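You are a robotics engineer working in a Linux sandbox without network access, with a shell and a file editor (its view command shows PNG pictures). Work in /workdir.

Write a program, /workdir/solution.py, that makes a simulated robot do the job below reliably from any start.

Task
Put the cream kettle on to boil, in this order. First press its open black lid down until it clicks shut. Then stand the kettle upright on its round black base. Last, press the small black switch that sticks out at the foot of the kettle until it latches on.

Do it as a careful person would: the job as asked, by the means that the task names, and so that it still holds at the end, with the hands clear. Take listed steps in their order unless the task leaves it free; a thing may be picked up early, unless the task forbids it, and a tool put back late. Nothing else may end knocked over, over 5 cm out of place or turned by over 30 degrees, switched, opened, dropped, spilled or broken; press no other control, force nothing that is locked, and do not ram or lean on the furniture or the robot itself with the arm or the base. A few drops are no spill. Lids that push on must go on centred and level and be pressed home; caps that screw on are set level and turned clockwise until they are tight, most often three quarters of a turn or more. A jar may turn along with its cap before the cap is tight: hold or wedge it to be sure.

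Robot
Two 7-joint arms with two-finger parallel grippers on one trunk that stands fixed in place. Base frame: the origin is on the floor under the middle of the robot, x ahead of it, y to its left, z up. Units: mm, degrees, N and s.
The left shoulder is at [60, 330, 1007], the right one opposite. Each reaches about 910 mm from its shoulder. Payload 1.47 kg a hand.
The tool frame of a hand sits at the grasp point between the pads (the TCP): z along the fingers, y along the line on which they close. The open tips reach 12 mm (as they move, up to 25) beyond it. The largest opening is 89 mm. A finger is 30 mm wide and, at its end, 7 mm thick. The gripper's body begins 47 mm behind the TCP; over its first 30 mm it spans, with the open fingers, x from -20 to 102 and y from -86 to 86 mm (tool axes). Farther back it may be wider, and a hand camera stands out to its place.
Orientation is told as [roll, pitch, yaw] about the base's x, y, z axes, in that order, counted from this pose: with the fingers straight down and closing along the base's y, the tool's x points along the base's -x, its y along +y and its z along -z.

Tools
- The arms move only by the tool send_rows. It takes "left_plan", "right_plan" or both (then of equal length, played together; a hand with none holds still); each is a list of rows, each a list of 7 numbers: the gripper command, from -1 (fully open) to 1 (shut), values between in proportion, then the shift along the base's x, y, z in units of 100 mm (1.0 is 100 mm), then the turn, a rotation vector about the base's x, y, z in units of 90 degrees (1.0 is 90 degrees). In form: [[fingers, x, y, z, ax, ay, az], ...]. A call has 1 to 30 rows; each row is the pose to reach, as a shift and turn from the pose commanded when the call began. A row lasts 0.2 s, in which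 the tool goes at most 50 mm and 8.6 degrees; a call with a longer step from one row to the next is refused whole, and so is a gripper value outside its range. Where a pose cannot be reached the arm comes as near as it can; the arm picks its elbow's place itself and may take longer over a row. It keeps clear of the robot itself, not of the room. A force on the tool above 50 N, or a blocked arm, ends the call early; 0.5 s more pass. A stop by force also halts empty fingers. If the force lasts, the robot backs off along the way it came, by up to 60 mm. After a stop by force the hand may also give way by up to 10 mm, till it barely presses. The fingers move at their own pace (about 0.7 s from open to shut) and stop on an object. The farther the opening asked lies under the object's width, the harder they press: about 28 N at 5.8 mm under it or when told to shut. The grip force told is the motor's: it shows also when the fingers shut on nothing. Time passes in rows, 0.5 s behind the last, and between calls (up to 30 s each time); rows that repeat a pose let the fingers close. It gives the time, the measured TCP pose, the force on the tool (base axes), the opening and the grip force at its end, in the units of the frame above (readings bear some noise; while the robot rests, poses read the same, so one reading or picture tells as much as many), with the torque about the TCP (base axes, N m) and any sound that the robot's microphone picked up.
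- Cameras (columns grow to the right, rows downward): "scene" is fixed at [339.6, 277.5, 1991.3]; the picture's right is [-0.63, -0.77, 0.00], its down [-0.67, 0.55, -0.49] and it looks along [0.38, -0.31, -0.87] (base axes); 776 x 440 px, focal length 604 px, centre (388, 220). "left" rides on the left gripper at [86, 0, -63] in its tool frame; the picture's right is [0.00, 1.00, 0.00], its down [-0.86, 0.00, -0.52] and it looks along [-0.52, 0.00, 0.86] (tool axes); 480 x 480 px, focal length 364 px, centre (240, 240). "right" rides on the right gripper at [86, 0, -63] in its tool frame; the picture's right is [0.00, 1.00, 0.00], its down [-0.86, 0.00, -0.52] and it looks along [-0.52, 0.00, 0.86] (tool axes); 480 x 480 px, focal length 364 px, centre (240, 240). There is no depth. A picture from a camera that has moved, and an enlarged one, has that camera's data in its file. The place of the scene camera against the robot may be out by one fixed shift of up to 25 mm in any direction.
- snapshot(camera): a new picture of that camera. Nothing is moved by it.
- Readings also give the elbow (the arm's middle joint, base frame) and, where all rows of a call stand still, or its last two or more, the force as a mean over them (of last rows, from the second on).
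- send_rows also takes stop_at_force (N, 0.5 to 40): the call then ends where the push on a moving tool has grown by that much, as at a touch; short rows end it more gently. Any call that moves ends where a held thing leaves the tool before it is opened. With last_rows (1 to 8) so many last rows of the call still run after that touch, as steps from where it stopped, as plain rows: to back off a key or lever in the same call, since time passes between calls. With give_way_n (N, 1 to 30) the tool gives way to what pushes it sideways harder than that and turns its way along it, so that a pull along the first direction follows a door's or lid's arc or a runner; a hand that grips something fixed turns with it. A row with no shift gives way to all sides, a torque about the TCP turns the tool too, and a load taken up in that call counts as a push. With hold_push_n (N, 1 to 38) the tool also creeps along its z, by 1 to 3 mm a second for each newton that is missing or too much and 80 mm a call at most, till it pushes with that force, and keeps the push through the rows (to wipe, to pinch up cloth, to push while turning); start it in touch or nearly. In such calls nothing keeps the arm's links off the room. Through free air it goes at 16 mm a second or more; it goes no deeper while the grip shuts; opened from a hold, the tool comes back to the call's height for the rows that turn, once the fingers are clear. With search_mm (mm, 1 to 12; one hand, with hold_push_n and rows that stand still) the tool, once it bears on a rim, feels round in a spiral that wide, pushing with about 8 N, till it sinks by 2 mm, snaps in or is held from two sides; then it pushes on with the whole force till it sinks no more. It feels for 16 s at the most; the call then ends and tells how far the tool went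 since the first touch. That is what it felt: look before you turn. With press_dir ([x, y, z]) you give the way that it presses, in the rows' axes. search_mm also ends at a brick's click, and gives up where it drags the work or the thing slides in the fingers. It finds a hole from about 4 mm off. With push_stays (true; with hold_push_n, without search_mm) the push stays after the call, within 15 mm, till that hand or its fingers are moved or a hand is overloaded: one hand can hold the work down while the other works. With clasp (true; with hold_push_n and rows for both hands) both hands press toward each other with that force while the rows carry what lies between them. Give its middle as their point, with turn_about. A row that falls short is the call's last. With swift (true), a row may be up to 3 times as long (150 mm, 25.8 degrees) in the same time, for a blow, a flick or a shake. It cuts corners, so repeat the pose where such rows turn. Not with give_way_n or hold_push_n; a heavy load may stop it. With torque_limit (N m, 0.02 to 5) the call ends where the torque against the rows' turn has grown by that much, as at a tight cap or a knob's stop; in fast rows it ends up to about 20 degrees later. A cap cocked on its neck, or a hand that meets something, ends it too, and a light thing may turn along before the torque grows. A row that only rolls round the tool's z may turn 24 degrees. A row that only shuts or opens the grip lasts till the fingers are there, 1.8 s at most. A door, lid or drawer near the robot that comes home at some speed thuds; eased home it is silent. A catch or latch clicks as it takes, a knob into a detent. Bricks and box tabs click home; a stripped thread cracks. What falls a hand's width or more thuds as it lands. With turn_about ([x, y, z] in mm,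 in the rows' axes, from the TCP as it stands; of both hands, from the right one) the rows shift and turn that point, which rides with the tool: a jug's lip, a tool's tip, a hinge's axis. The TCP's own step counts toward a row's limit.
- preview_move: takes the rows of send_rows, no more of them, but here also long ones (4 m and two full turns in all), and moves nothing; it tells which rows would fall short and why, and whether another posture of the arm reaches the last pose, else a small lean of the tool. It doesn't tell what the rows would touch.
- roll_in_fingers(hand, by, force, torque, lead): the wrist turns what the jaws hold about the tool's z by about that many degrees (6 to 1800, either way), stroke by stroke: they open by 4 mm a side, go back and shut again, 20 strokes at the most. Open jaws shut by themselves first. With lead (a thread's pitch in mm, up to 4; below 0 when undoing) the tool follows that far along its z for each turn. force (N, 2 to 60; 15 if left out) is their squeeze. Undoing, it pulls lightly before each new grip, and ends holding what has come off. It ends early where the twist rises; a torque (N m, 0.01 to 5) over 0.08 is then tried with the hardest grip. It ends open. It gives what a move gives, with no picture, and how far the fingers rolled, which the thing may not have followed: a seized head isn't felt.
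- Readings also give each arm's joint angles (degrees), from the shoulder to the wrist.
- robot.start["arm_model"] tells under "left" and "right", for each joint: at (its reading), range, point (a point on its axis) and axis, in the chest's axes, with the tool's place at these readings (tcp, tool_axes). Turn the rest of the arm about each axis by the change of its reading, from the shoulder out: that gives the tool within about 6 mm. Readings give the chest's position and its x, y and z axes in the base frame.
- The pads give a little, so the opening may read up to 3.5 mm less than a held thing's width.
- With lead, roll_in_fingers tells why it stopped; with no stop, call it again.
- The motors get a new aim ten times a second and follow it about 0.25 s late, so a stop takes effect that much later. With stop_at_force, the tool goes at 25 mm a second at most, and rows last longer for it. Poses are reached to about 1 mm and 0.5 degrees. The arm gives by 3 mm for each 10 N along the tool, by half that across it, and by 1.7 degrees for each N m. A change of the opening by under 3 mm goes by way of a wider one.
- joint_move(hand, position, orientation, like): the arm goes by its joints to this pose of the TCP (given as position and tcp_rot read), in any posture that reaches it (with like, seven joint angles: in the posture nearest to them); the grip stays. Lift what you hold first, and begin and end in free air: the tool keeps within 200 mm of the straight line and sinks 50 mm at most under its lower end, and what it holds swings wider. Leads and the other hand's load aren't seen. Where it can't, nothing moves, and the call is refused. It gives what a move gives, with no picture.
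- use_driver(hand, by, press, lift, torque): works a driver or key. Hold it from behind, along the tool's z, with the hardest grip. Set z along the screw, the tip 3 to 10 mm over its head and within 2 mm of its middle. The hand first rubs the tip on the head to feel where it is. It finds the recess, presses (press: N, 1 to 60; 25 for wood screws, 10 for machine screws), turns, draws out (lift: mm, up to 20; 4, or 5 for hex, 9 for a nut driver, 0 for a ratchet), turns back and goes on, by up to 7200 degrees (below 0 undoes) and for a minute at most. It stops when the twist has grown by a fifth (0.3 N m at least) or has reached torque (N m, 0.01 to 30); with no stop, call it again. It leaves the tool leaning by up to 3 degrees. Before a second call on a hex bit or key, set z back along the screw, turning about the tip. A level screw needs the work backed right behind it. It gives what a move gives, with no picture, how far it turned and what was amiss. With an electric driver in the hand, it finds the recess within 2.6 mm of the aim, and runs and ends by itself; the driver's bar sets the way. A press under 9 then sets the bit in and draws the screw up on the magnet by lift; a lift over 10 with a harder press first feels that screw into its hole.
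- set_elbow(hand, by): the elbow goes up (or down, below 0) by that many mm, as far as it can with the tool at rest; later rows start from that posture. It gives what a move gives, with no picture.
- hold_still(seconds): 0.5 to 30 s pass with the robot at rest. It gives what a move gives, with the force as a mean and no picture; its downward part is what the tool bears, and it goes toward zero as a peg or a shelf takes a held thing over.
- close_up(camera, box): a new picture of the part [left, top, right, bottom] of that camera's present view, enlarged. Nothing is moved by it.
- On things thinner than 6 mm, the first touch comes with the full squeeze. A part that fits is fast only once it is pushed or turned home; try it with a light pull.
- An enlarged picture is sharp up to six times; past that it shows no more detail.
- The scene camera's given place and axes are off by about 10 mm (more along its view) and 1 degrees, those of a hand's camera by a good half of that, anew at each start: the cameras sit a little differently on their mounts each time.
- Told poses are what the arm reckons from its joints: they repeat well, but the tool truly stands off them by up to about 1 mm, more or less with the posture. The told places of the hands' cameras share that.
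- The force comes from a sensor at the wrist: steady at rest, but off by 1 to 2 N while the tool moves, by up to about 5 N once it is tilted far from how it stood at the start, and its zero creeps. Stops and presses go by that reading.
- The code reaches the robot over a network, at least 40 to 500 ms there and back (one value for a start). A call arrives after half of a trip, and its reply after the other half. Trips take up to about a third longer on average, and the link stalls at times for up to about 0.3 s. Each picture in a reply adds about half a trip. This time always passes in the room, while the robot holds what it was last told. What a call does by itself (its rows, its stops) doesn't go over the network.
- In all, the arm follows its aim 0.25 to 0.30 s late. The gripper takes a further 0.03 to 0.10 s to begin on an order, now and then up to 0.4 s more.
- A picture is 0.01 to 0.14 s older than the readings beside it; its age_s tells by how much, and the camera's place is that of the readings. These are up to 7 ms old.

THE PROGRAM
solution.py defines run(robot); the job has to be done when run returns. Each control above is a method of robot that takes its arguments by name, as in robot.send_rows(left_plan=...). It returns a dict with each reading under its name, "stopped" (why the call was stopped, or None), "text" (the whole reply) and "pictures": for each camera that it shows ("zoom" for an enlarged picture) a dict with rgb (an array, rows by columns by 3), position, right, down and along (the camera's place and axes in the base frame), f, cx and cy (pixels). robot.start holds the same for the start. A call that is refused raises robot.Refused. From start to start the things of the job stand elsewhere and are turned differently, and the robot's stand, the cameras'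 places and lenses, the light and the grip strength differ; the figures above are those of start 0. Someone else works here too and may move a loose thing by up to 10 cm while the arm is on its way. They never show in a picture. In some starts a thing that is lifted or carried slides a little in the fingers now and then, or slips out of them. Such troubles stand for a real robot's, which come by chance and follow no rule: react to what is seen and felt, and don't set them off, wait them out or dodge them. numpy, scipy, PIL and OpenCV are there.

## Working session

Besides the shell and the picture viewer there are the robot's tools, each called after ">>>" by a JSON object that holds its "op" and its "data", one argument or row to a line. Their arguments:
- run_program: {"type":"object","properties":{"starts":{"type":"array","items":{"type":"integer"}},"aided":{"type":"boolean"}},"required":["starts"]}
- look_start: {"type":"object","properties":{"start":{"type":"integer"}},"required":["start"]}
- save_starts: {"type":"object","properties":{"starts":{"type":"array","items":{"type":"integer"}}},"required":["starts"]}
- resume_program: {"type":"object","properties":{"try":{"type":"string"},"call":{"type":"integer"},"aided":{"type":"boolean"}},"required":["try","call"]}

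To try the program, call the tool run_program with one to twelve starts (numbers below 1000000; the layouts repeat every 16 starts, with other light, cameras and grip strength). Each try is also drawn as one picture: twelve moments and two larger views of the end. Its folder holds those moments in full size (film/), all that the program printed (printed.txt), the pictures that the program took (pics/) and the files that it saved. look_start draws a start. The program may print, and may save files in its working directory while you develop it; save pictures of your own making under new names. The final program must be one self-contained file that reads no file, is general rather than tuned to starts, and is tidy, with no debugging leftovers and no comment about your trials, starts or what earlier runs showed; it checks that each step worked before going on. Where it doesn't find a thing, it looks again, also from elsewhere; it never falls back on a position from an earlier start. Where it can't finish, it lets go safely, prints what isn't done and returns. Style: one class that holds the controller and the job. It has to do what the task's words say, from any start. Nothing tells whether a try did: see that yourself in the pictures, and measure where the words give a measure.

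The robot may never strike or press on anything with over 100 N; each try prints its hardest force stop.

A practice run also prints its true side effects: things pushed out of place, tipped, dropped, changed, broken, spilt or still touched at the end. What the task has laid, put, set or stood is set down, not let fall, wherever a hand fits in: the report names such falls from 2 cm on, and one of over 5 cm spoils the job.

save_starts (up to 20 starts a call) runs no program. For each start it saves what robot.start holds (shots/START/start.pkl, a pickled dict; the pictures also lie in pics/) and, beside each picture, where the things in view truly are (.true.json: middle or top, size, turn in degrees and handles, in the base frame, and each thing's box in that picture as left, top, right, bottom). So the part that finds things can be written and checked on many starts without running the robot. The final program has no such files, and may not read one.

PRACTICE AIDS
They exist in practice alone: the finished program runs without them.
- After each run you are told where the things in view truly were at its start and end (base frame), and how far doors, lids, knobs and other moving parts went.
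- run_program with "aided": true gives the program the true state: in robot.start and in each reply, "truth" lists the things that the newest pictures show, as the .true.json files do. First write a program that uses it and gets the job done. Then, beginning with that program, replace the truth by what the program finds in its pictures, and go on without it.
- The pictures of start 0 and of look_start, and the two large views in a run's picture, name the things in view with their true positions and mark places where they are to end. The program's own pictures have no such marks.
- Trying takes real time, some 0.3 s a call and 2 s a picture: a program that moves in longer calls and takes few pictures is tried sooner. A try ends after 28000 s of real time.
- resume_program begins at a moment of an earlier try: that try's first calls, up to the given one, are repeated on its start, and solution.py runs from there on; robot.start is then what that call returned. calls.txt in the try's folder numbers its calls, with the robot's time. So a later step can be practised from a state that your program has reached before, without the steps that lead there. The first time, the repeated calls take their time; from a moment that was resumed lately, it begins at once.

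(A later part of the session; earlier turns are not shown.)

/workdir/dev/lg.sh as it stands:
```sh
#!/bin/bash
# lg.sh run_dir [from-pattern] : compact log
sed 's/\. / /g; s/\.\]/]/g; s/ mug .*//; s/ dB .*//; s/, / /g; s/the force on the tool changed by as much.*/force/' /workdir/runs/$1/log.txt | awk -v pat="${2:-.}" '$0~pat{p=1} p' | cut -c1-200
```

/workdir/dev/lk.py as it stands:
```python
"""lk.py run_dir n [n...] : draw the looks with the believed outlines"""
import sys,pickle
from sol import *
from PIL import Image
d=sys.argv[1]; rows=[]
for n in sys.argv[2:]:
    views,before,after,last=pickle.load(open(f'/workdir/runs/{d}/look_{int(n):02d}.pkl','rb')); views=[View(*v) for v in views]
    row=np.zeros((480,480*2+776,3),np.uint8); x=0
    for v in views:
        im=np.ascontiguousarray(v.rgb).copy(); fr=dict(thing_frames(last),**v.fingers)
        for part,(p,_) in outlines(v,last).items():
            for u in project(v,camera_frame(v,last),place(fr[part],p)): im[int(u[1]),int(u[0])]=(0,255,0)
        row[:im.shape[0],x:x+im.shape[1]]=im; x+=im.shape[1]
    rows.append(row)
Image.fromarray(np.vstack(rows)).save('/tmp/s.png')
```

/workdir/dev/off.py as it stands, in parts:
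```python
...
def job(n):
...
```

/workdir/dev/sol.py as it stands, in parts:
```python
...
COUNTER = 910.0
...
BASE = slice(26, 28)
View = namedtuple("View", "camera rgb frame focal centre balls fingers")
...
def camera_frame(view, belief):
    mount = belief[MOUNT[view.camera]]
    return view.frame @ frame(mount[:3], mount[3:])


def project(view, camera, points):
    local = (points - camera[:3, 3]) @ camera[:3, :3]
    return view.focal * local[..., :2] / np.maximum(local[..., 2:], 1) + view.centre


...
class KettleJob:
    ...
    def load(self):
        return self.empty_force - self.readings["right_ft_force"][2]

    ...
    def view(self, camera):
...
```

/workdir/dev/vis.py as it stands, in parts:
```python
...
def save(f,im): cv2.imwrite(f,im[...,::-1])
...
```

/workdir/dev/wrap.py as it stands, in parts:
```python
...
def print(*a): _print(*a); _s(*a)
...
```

```bash
cd /workdir/dev && ./lg.sh 017_start23 "PLAN the handle" | head -75 | cut -c1-175
```

```text
PLAN the handle right [-68 17 -23] [23 59 69 70 -122 113 148] [-19 63 67 67 -131 62 133] gap 36 agil 78 tq 46.4
28 set_width l t 66.0 [584 373 1290] F [-0.5 -0.1 -0.2] w 88.8 0.0
LOOK 3 K [790.3 120.3 910.1 -0 0 -143.6] [0.1 0.9] off 315.1 ag 0.93 0.95 0.58 0.89 0.91 fits 2 err [0.2 0.8 -0.1 0 0.2 0.2] true -0.0 0.0
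39 pick_up r t 84.9 [656 68 1033] F [0.9 -0.6 0.6] w 88.8 0.0
LOOK 4 K [790.1 120.2 910 -0 0 -143.6] [0.3 2.4] off 315.1 ag 0.91 0.89 0.75 0.84 0.94 fits 1 err [0 0.7 -0.1 0 0.2 0.3] true -0.0 0.0
43 set_width r t 87.6 [656 68 1034] F [0.9 -0.6 0.4] w 79.9 0.1
44 pick_up r t 90.6 [699 40 1017] F [0.7 -0.4 0.4] w 79.9 0.1
LOOK 5 K [790.4 119.8 909.9 -0 0 -143.6] [-0.3 5.1] off 314.8 ag 0.81 0.77 0.75 0.77 0.92 fits 1 err [0.4 0.2 -0.3 0 0.2 0.3] true -0.0 0.0
48 pick_up r t 92.9 [701 40 1018] F [1.1 -0.3 0.8] w 79.9 0.0
49 set_width r t 94.3 [701 40 1018] F [0.9 -0.6 0.8] w 67.9 0.1
50 pick_up r t 95.5 [701 40 1029] F [1.6 0.5 -1.4] w 67.7 0.1
51 set_width r t 96.9 [700 40 1030] F [1.8 0.9 0.9] w 59.5 10.7 gap 138 agil 81 tq 45.2
52 pick_up r t 100.4 [701 41 1066] F [0.5 -0.2 -13.4] w 59.3 9.5 gap 170 agil 76 tq 45.2
LOOK 6 K [775.1 136.5 945.7 2.6 2.3 -136] [-0.4 2.7] off 337.5 ag 0.89 0.83 0.80 0.93 0.88 fits 1 err [0 0.2 -0.9 -0.1 0.2 0.6] true -0.0 -0.0
56 glide r t 102.9 [696 46 1067] F [0.2 -0.6 -13.0] w 59.3 9.5 gap 159 agil 78 tq 45.3
57 glide r t 105.9 [785 -68 1068] F [0.7 -0.7 -13.4] w 59.3 9.2 gap 158 agil 94 tq 43.1
LOOK 7 K [846 36.6 946 1.2 1.9 -127.6] [-0.1 1.5] off 215.0 ag 0.92 0.92 0.78 0.93 0.91 fits 1 err [0.4 -0.4 -0.2 -0.2 0 0.1] true -0.0 0.0
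61 glide r t 109.5 [781 -66 1068] F [0.9 -0.3 -13.5] w 59.3 10.2 gap 151 agil 97 tq 42.7
62 glide r t 114.7 [925 -238 1068] F [0.3 0.4 -13.4] w 59.5 9.6 gap 51 agil 61 tq 49.5
LOOK 8 K [941.5 -114.4 947.1 1.9 5 -108] [-0.4 0.6] off 77.2 ag 0.92 0.89 0.76 0.93 0.66 fits 12 err [0.8 -1.1 -0.8 -0.6 -0 -0] true -0.0 -0.0
Setback: the right arm cannot follow its path safely
66 glide r t 133.7 [780 -68 1070] F [0.9 -1.0 -12.9] w 59.5 10.0 gap 129 agil 62 tq 48.8
67 put_down r t 138.3 [780 -68 1032] F [0.3 -1.1 -6.6] w 59.3 10.1 gap 96 agil 67 tq 48.7 ['stopped in row 20 (right hand): force
68 set_width r t 141.0 [779 -68 1028] F [1.1 -0.3 0.7] w 68.4 0.1
LOOK 9 K [849.9 32.3 909.9 -0 0 -130] [-0.5 1.9] off 241.7 ag 0.89 0.83 0.80 0.88 0.86 fits 1 err [1.2 -0.4 -0 -0.2 -0.2 0.4] true -0.0 0.0
72 put_down r t 143.5 [778 -68 1019] F [0.9 -0.5 0.8] w 68.4 0.0
73 set_width r t 145.7 [779 -68 1020] F [1.0 -0.3 0.6] w 80.4 0.1
74 withdraw r t 150.1 [712 -7 1030] F [0.7 -0.4 0.6] w 80.4 0.0
LOOK 10 K [850.1 32.3 909.9 -0 -0 -130.2] [-0.3 1.7] off 241.6 ag 0.93 0.93 0.76 0.87 0.80 fits 1 err [1.4 -0.5 -0 -0.2 -0.2 0.2] true -0.0 0.0
PLAN the handle right [-61 17 -17] [-22 37 73 107 -118 71 152] [-12 70 60 46 -126 45 123] gap 32 agil 52 tq 49.7
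82 set_width r t 161.8 [678 -44 1050] F [0.5 -0.7 0.5] w 88.8 0.1
83 trim_elbow r t 163.0 [678 -44 1049] F [0.3 -0.6 0.6] w 88.8 0.1 gap 153 agil 136 tq 25.0 -62.87423128286173
LOOK 11 K [849.7 33.1 910.2 0 0 -130.1] [-0.7 1.2] off 242.2 ag 0.95 0.96 0.62 0.94 0.86 fits 1 err [1 0.3 0.3 -0.1 -0.2 0.3] true -0.0 0.0
87 pick_up r t 167.5 [730 -54 1034] F [0.4 -1.1 0.8] w 88.8 0.1
LOOK 12 K [849.7 33.1 910 -0 -0 -130.2] [-0.4 1.4] off 241.7 ag 0.91 0.90 0.72 0.86 0.87 fits 1 err [1 0.3 0.1 -0.2 -0.2 0.2] true -0.0 0.0
91 set_width r t 170.1 [730 -54 1034] F [0.7 -0.9 0.6] w 79.9 0.1
92 pick_up r t 172.9 [781 -64 1017] F [0.4 -0.7 0.5] w 79.9 0.0
LOOK 13 K [849.6 32.7 909.8 -0 0 -130.1] [-0.5 2.4] off 241.3 ag 0.89 0.86 0.72 0.82 0.84 fits 1 err [0.9 -0.1 -0.1 -0.2 -0.2 0.3] true -0.0 0.0
96 pick_up r t 175.0 [780 -64 1018] F [0.4 -0.8 0.3] w 79.9 0.1
97 set_width r t 176.4 [780 -64 1018] F [0.6 -0.6 0.6] w 67.9 0.0
98 pick_up r t 177.8 [780 -64 1029] F [1.2 0.2 -1.5] w 67.7 0.0
99 set_width r t 179.2 [780 -63 1030] F [0.3 -0.2 1.2] w 60.0 11.5 gap 104 agil 129 tq 34.8
100 pick_up r t 182.6 [780 -64 1066] F [0.5 -1.1 -13.3] w 59.5 10.7 gap 127 agil 125 tq 34.3
LOOK 14 K [820.2 47.8 943.6 2.2 5.2 -119.6] [-0.4 0.3] off 272.3 ag 0.86 0.81 0.76 0.80 0.86 fits 2 err [0.4 -0.3 -0.6 -0.3 0.2 0.3] true -0.0 0.0
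Setback: the right arm cannot follow its path safely
104 put_down r t 190.2 [779 -63 1034] F [0.4 -0.2 -8.5] w 59.3 10.4 gap 104 agil 131 tq 34.2 ['stopped in row 18 (right hand): force
105 set_width r t 192.7 [780 -64 1034] F [0.9 -1.8 -1.8] w 68.4 0.3
LOOK 15 K [827.7 44.4 910 -0 0 -117.1] [0.1 2.4] off 264.5 ag 0.90 0.82 0.71 0.93 0.87 fits 1 err [-0 0.7 0.1 0 -0.1 0.6] true -0.0 0.0
109 put_down r t 196.5 [776 -67 1017] F [0.5 -0.7 0.6] w 68.4 0.0
110 set_width r t 197.9 [776 -67 1017] F [0.4 -0.9 0.4] w 80.4 0.0
111 withdraw r t 202.3 [691 -51 1043] F [0.6 -0.8 0.4] w 80.4 0.0
LOOK 16 K [828.2 44.8 909.8 0 0 -117.4] [-0.9 0.3] off 264.6 ag 0.94 0.94 0.69 0.93 0.86 fits 1 err [0.5 1.1 -0.1 0 -0.1 0.3] true -0.0 0.0
PLAN the handle right [-61 17 -17] [-42 57 92 117 -136 68 139] [-20 73 77 59 -139 55 122] gap 29 agil 55 tq 48.9
116 set_width r t 208.2 [677 -68 1050] F [0.3 -1.4 0.4] w 88.8 0.1
LOOK 17 K [827.9 45.1 910.1 0 0 -117.3] [-0.7 1] off 264.9 ag 0.94 0.94 0.62 0.95 0.85 fits 1 err [0.2 1.5 0.2 0 -0.1 0.4] true -0.0 0.0
120 pick_up r t 213.0 [730 -66 1034] F [0.1 -1.0 0.6] w 88.8 0.0
LOOK 18 K [827.8 45 910.1 -0 -0 -117.3] [-0 1.7] off 264.7 ag 0.94 0.94 0.71 0.93 0.86 fits 1 err [0.1 1.4 0.2 -0 -0.1 0.4] true -0.0 0.0
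124 set_width r t 216.1 [730 -66 1034] F [0.3 -1.1 0.8] w 79.9 0.1
125 pick_up r t 218.9 [782 -65 1017] F [-0.1 -1.2 0.7] w 79.9 0.0
LOOK 19 K [827.8 44.7 909.9 -0 0 -117.3] [-0.1 2.4] off 264.2 ag 0.90 0.83 0.70 0.91 0.85 fits 1 err [0.1 1 0 -0 -0.1 0.4] true -0.0 0.0
129 pick_up r t 221.2 [783 -66 1018] F [0.2 -1.1 0.6] w 79.9 0.0
130 set_width r t 222.6 [782 -66 1018] F [0.3 -1.1 0.7] w 67.9 0.0
131 pick_up r t 223.8 [782 -65 1029] F [0.3 -0.2 -1.3] w 67.7 0.0
132 set_width r t 225.2 [782 -66 1030] F [1.3 -0.8 2.0] w 60.0 11.2 gap 68 agil 127 tq 31.3
133 pick_up r t 228.7 [782 -66 1066] F [0.5 -1.7 -13.3] w 60.0 10.9 gap 94 agil 125 tq 31.0
LOOK 20 K [795.5 52.1 942.4 0.4 5.7 -106.4] [-0.5 2] off 292.5 ag 0.89 0.80 0.74 0.93 0.83 fits 2 err [0.9 0 -0.8 -0.3 -0 -0] true -0.0 -0.0
Setback: the right arm cannot follow its path safely
137 put_down r t 235.8 [781 -64 1035] F [-0.1 -0.8 -8.8] w 59.5 11.1 gap 69 agil 127 tq 31.0 ['stopped in row 17 (right hand): force
138 set_width r t 237.8 [781 -65 1035] F [-0.9 -2.9 -4.5] w 68.4 0.0
LOOK 21 K [803.6 51 910 -0 0 -104.7] [-0.2 1.8] off 285.9 ag 0.89 0.74 0.79 0.93 0.88 fits 1 err [-0.2 1.1 -0.1 -0.1 -0.1 0.7] true -0.0 0.0
142 put_down r t 241.7 [778 -70 1016] F [0.4 -1.4 0.8] w 68.4 0.1
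143 set_width r t 243.1 [778 -70 1016] F [0.3 -1.2 0.7] w 80.4 0.1
144 withdraw r t 247.5 [692 -73 1043] F [0.0 -1.3 0.8] w 80.4 0.0
LOOK 22 K [803.8 51.3 909.9 0 0 -105] [-1 0.2] off 286.3 ag 0.94 0.94 0.76 0.93 0.87 fits 1 err [0.4 0.9 -0.2 -0.1 -0.1 0.2] true -0.0 0.0
PLAN the handle right [-61 17 -17] [-52 61 93 118 -140 49 132] [-20 73 77 59 -139 55 122] gap 22 agil 55 tq 49.0
```

```bash
cd /workdir/dev && python lk.py 017_start23 7 8
```

```text
(no output)
```

View /tmp/s.png

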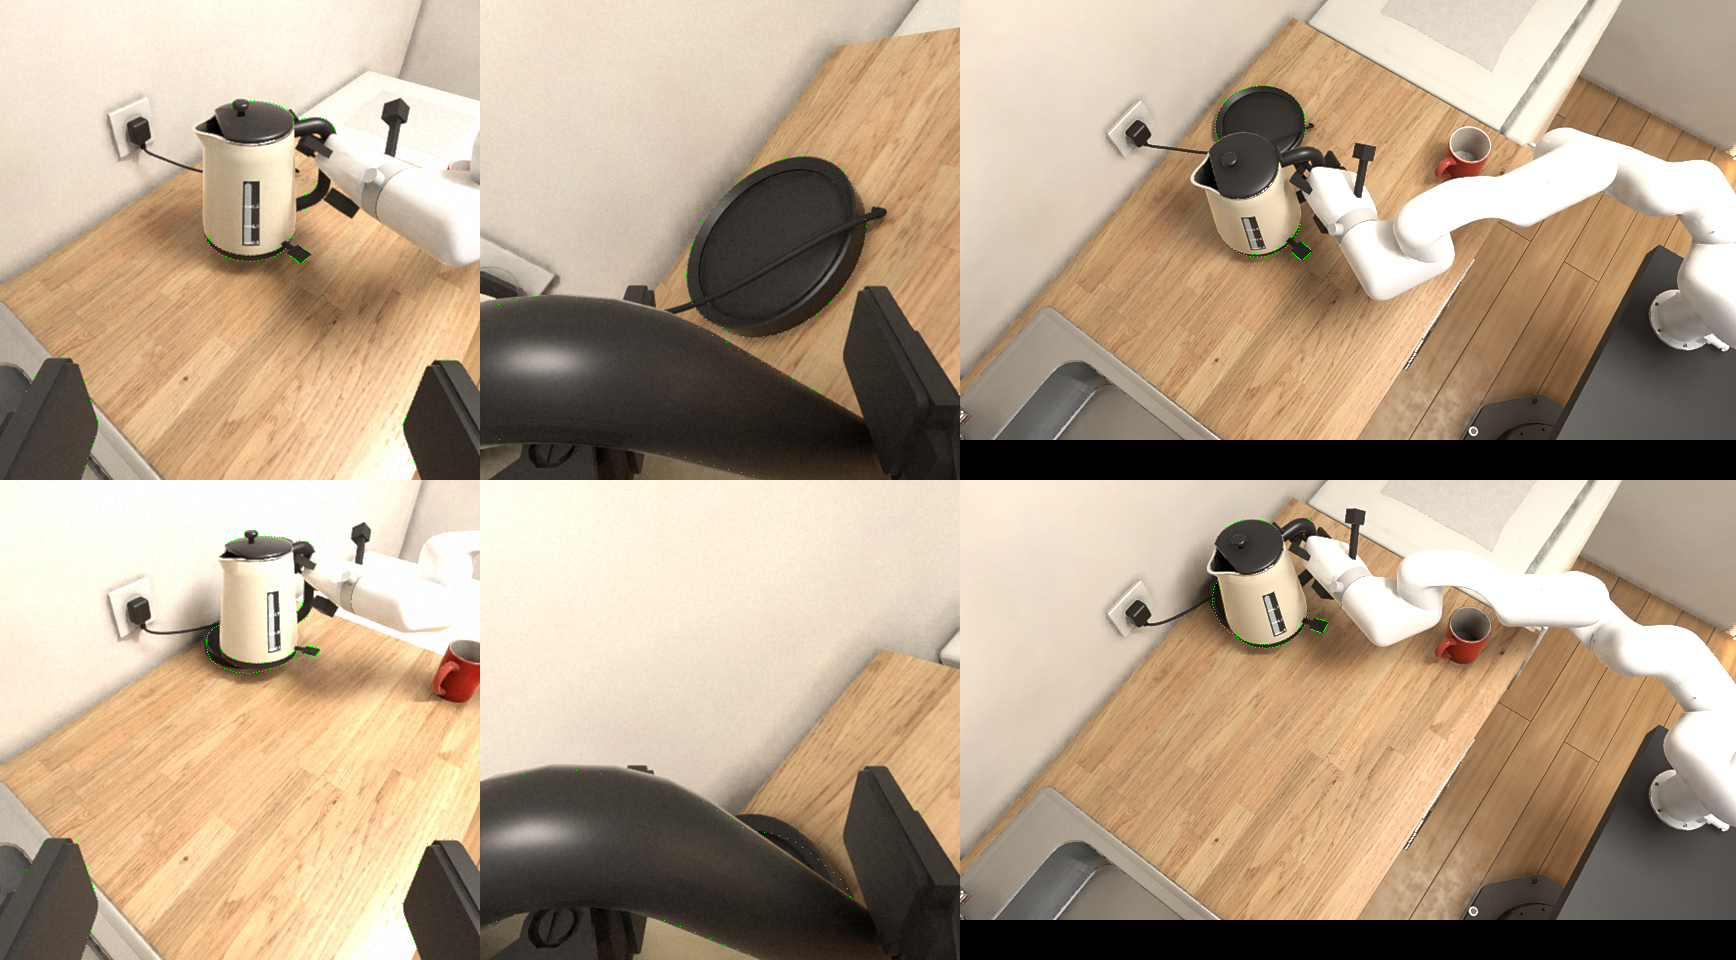

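```bash
cd /workdir/dev && cat > t9.py <<'E'
from off import *
from PIL import Image, ImageDraw
S=Image.new('RGB',(4*400,4*300))
for n in range(16):
    st=pickle.load(open(f'../shots/{n}/start.pkl','rb')); p=st['pictures']['scene']
    T=json.load(open(glob.glob(f'../shots/{n}/pics/*scene.true.json')[0]))['things']; b=[t for t in T if t['name']=='kettle base']
    j=job(n); at=np.eye(4); at[:3]=np.column_stack([p[k] for k in ("right","down","along","position")])
    v=View('scene',p['rgb'],at,p['f'],(p['cx'],p['cy']),None,None)
    c=project(v,at,np.array([*j.belief[BASE]+(30,50),930]))
    im=Image.fromarray(p['rgb']).crop((int(c[0])-133,int(c[1])-100,int(c[0])+133,int(c[1])+100)).resize((400,300),Image.BICUBIC)
    ImageDraw.Draw(im).text((4,4),f"{n} {j.belief[BASE]} {b[0].get('yaw') if b else ''}",fill=(0,0,255))
    S.paste(im,(n%4*400,n//4*300))
S.save('/tmp/s.png')
E
python t9.py
```

```text
(no output)
```

View /tmp/s.png

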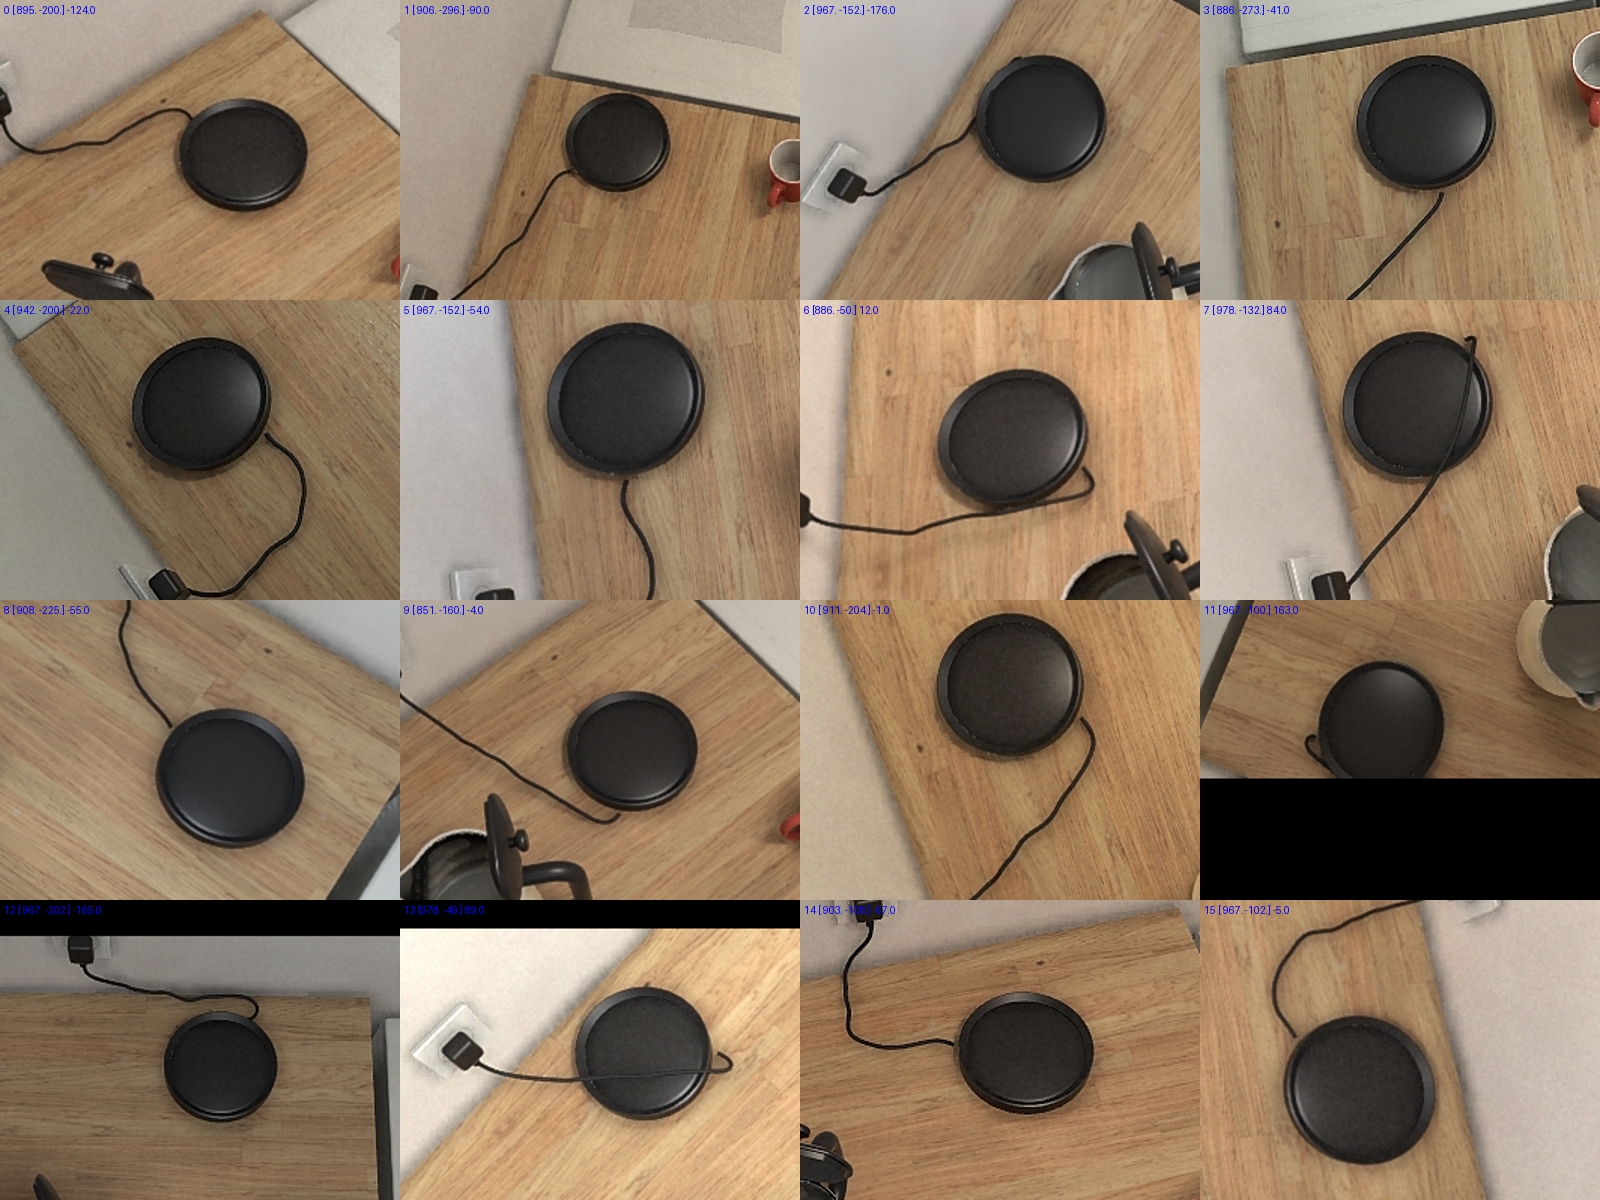

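```bash
cd /workdir/dev && python - <<'E'
import json,glob
for n in range(16):
    T={}
    for p in glob.glob(f'../shots/{n}/pics/*.true.json'):
        for t in json.load(open(p))['things']: T[t['name']]=t
    print(n,{k:{a:b for a,b in v.items() if a not in('name','box')} for k,v in T.items() if 'cord' in k or 'plug' in k}, {a:b for a,b in T['kettle base'].items() if a not in('name','box')} if n==7 else '')
E
./lg.sh 017_start29 "PLAN the handle" | grep -v "set_width\|pick_up\|^jm" | head -24 | cut -c1-170; python lk.py 017_start29 0 7
```

```text
0 {} 
1 {} 
2 {} 
3 {} 
4 {} 
5 {} 
6 {} 
7 {} {'top': [978.0, -132.0, 927.0], 'size': [20.0, 20.0], 'yaw': 84.0}
8 {} 
9 {} 
10 {} 
11 {} 
12 {} 
13 {} 
14 {} 
15 {} 
PLAN the handle right [-61 17 -18] [105 12 -52 138 51 -41 21] [47 82 -83 53 42 21 82] gap 30 agil 57 tq 48.0
LOOK 3 K [627.3 151.8 909.7 0 0 -101.7] [-0.4 1.4] off 404.9 ag 0.93 0.93 0.67 0.95 0.95 fits 1 err [-0.7 -0.1 -0.3 -0.1 -0 0.5] true -0.0 0.0
LOOK 4 K [627.4 151.9 909.9 -0 0 -101.8] [-0.5 1] off 404.8 ag 0.94 0.92 0.81 0.93 0.95 fits 1 err [-0.6 -0 -0.2 -0.1 -0 0.4] true -0.0 0.0
LOOK 5 K [627.7 151.8 909.8 -0.1 0 -101.9] [-0.6 0.8] off 404.3 ag 0.90 0.78 0.81 0.92 0.95 fits 1 err [-0.3 -0.1 -0.3 -0.1 -0 0.2] true -0.0 0.0
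LOOK 6 K [597 150.3 942.7 -1.3 6.3 -93.1] [-1 1.6] off 430.4 ag 0.86 0.80 0.74 0.74 0.95 fits 2 err [-0.6 -0.7 -0.3 -0.5 0.4 -0.1] true -0.0 -0.0
Setback: the right arm cannot follow its path safely
49 put_down r t 108.1 [613 34 1035] F [-0.5 0.8 -9.3] w 59.6 11.6 gap 76 agil 67 tq 28.2 ['stopped in row 17 (right hand): force
LOOK 7 K [606.1 152.3 909.9 -0 0 -91.1] [-0.7 0.5] off 423.5 ag 0.87 0.65 0.82 0.90 0.94 fits 1 err [-0.1 0.4 -0.1 -0 0 -0] true -0.0 0.0
54 put_down r t 114.9 [609 29 1016] F [-0.6 0.1 0.0] w 68.4 0.1
56 withdraw r t 121.1 [527 3 1041] F [-0.2 0.0 0.2] w 80.4 0.1
LOOK 8 K [606.1 152.6 909.9 0 0 -91] [-0.7 -0] off 423.9 ag 0.94 0.89 0.85 0.94 0.95 fits 1 err [-0.1 0.7 -0.1 0 0 0.1] true -0.0 0.0
PLAN the handle right [-61 17 -18] [76 1 -34 147 20 -42 32] [54 78 -79 63 36 17 82] gap 31 agil 56 tq 47.8
LOOK 9 K [605.7 152.5 909.9 0 0 -90.9] [-0.7 0.8] off 423.8 ag 0.94 0.92 0.72 0.95 0.95 fits 1 err [-0.6 0.7 -0.1 0 0 0.1] true -0.0 0.0
LOOK 10 K [605.9 152.5 909.9 -0 0 -91] [-0.7 0.5] off 423.6 ag 0.95 0.92 0.83 0.93 0.94 fits 1 err [-0.4 0.6 -0.1 -0 0 0.1] true -0.0 0.0
LOOK 11 K [606.1 152.8 909.8 -0.1 0 -91.1] [-0.9 0.2] off 423.0 ag 0.90 0.79 0.81 0.92 0.93 fits 1 err [-0.1 0.9 -0.2 -0 0 -0] true -0.0 0.0
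LOOK 12 K [568.7 144.2 939.9 -1.8 6.6 -80] [-2 -0.1] off 452.6 ag 0.84 0.86 0.77 0.62 0.94 fits 2 err [-5 -1.3 -0.6 -0.5 1.1 1.1] true -0.0 -0.0
Setback: the right arm cannot follow its path safely
82 put_down r t 162.2 [614 34 1033] F [-0.5 0.9 -9.1] w 59.6 12.1 gap 69 agil 73 tq 31.9 ['stopped in row 17 (right hand): force
LOOK 13 K [582.2 146.7 909.9 -0 0 -79.2] [-0.9 -0] off 441.9 ag 0.83 0.56 0.81 0.82 0.94 fits 1 err [-0.3 0.9 -0.2 -0.1 -0 -0] true -0.0 0.0
87 put_down r t 169.5 [612 29 1020] F [0.0 -0.2 -0.2] w 68.4 0.0
89 withdraw r t 176.5 [535 -10 1045] F [-0.4 0.0 0.0] w 80.4 0.1
LOOK 14 K [582 147.3 909.9 0 0 -79.3] [-0.9 -0.3] off 442.4 ag 0.91 0.89 0.82 0.81 0.95 fits 1 err [0.3 1.5 -0.1 0.1 -0.3 0.1] true -0.0 0.0
PLAN the handle right [-61 17 -18] [54 2 -32 146 -26 -43 57] [53 73 -73 64 22 14 89] gap 33 agil 60 tq 47.9
LOOK 15 K [581.6 147.2 909.9 0 0 -79.2] [-0.8 0.6] off 442.3 ag 0.90 0.90 0.72 0.85 0.94 fits 1 err [-0.1 1.3 -0 0.1 -0.3 0.2] true -0.0 0.0
```

View /tmp/s.png

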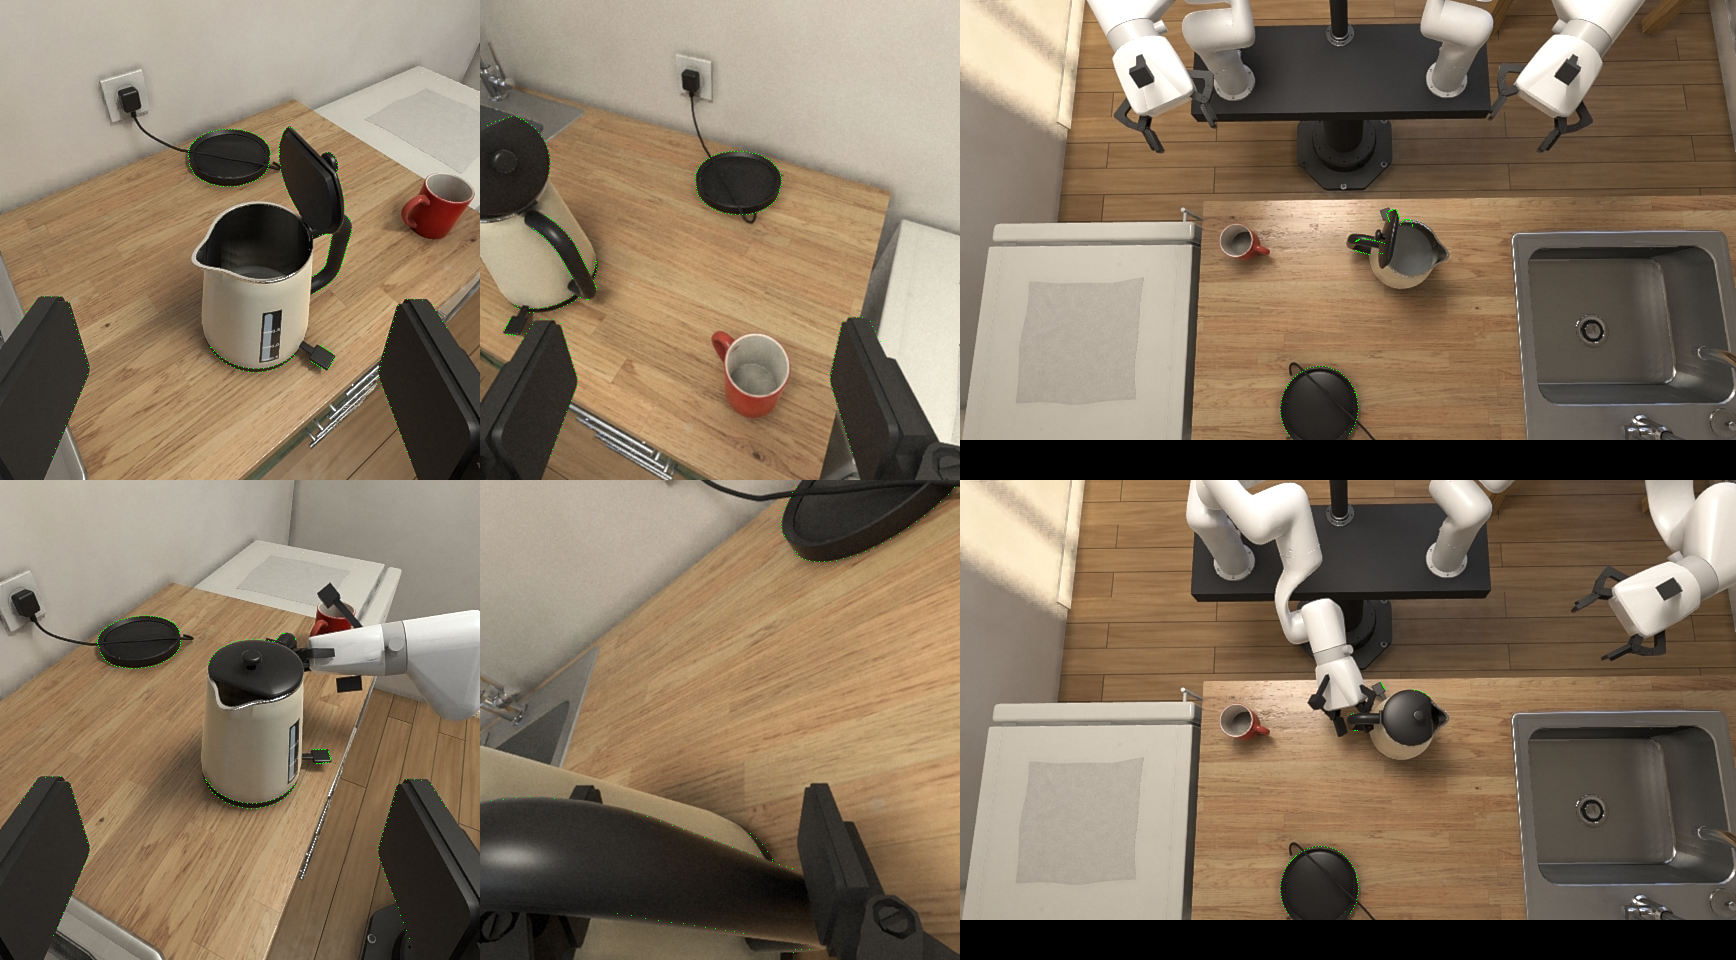

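```bash
cd /workdir/dev && cat > cord1.py <<'E'
import sys,pickle,time
from sol import *
from PIL import Image, ImageDraw
def load(d,n):
    views,before,after,last=pickle.load(open(f'/workdir/runs/{d}/look_{int(n):02d}.pkl','rb')); return [View(*v) for v in views],after
def ridge(view,dist):
    red=cv2.GaussianBlur(view.rgb[...,0].astype(np.float32),(0,0),0.7)+8
    k=int(2.2*7*view.focal/dist)//2*2+3
    closed=cv2.morphologyEx(red,cv2.MORPH_CLOSE,cv2.getStructuringElement(cv2.MORPH_ELLIPSE,(k,k)))
    return 1-red/closed,closed
if __name__=='__main__':
  rows=[]
  for d,n in (('017_start23',0),('017_start29',0),('017_start22',0)):
    views,b=load(d,n); base=np.array([*b[BASE],COUNTER]); tiles=[]
    g=np.stack(np.meshgrid(np.arange(-170,150,2.5),np.arange(-160,280,2.5),np.arange(2,150,2.5),indexing='ij'),-1)+base
    E=[]
    for v in views:
        cam=camera_frame(v,b); r,_=ridge(v,norm(base-cam[:3,3])); u=project(v,cam,g)
        E.append(map_coordinates(r,[u[...,1]-.5,u[...,0]-.5],order=1))
        c=project(v,cam,base+(20,40,30)); h=int(190*v.focal/norm(base-cam[:3,3]))
        tiles.append(Image.fromarray(np.clip(r*500,0,255).astype(np.uint8)).crop((int(c[0])-h,int(c[1])-h,int(c[0])+h,int(c[1])+h)).resize((320,320)).convert('RGB'))
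    e=np.min(E,0)
    for ax in (2,0):
        m=np.clip(e.max(ax)*900,0,255).astype(np.uint8); m=m[::-1,::-1] if ax==2 else m.T[::-1,::-1]
        im=Image.fromarray(m).resize((m.shape[1]*2,m.shape[0]*2)).convert('RGB')
        if ax==2: cx,cy=280/2.5*2,150/2.5*2; ImageDraw.Draw(im).ellipse((cx-72,cy-72,cx+72,cy+72),outline=(255,0,0))
        tiles.append(im)
    row=Image.new('RGB',(320*3+352*2,320)); x=0
    for t in tiles: row.paste(t,(x,0)); x+=t.size[0]
    rows.append(np.array(row))
    pts=g[e>0.12]-base; w=e[e>0.12]
    print(d,[ (y,*np.round(pts[(abs(pts[:,1]-y)<3)][w[(abs(pts[:,1]-y)<3)].argmax()][[0,2]]).astype(int).tolist()) for y in range(-120,240,20) if (abs(pts[:,1]-y)<3).any()])
  Image.fromarray(np.vstack(rows)).save('/tmp/s.png')
E
python cord1.py
```

```text
017_start23 [(-80, -8, 17), (-60, -82, 10), (-40, -90, 24), (-20, -88, 32), (0, -78, 2), (20, -82, 4), (40, -80, 12), (60, 45, 14), (80, 10, 84), (100, 5, 47), (120, 22, 57), (140, 38, 70), (160, 65, 87), (180, 87, 102), (200, 80, 140)]
017_start29 [(-80, -32, 20), (-60, -98, 10), (-40, -88, 14), (-20, -80, 2), (0, -85, 10), (20, -80, 2), (40, -70, 12), (60, 48, 17), (80, 0, 67), (100, 40, 47), (120, 58, 60)]
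017_start22 [(-80, -15, 14), (-60, 48, 14), (-40, -68, 7), (-20, -80, 2), (0, -85, 2), (20, -82, 2), (40, -98, 142), (60, -88, 4), (80, -92, 10), (100, -72, 27), (120, 140, 60)]
```

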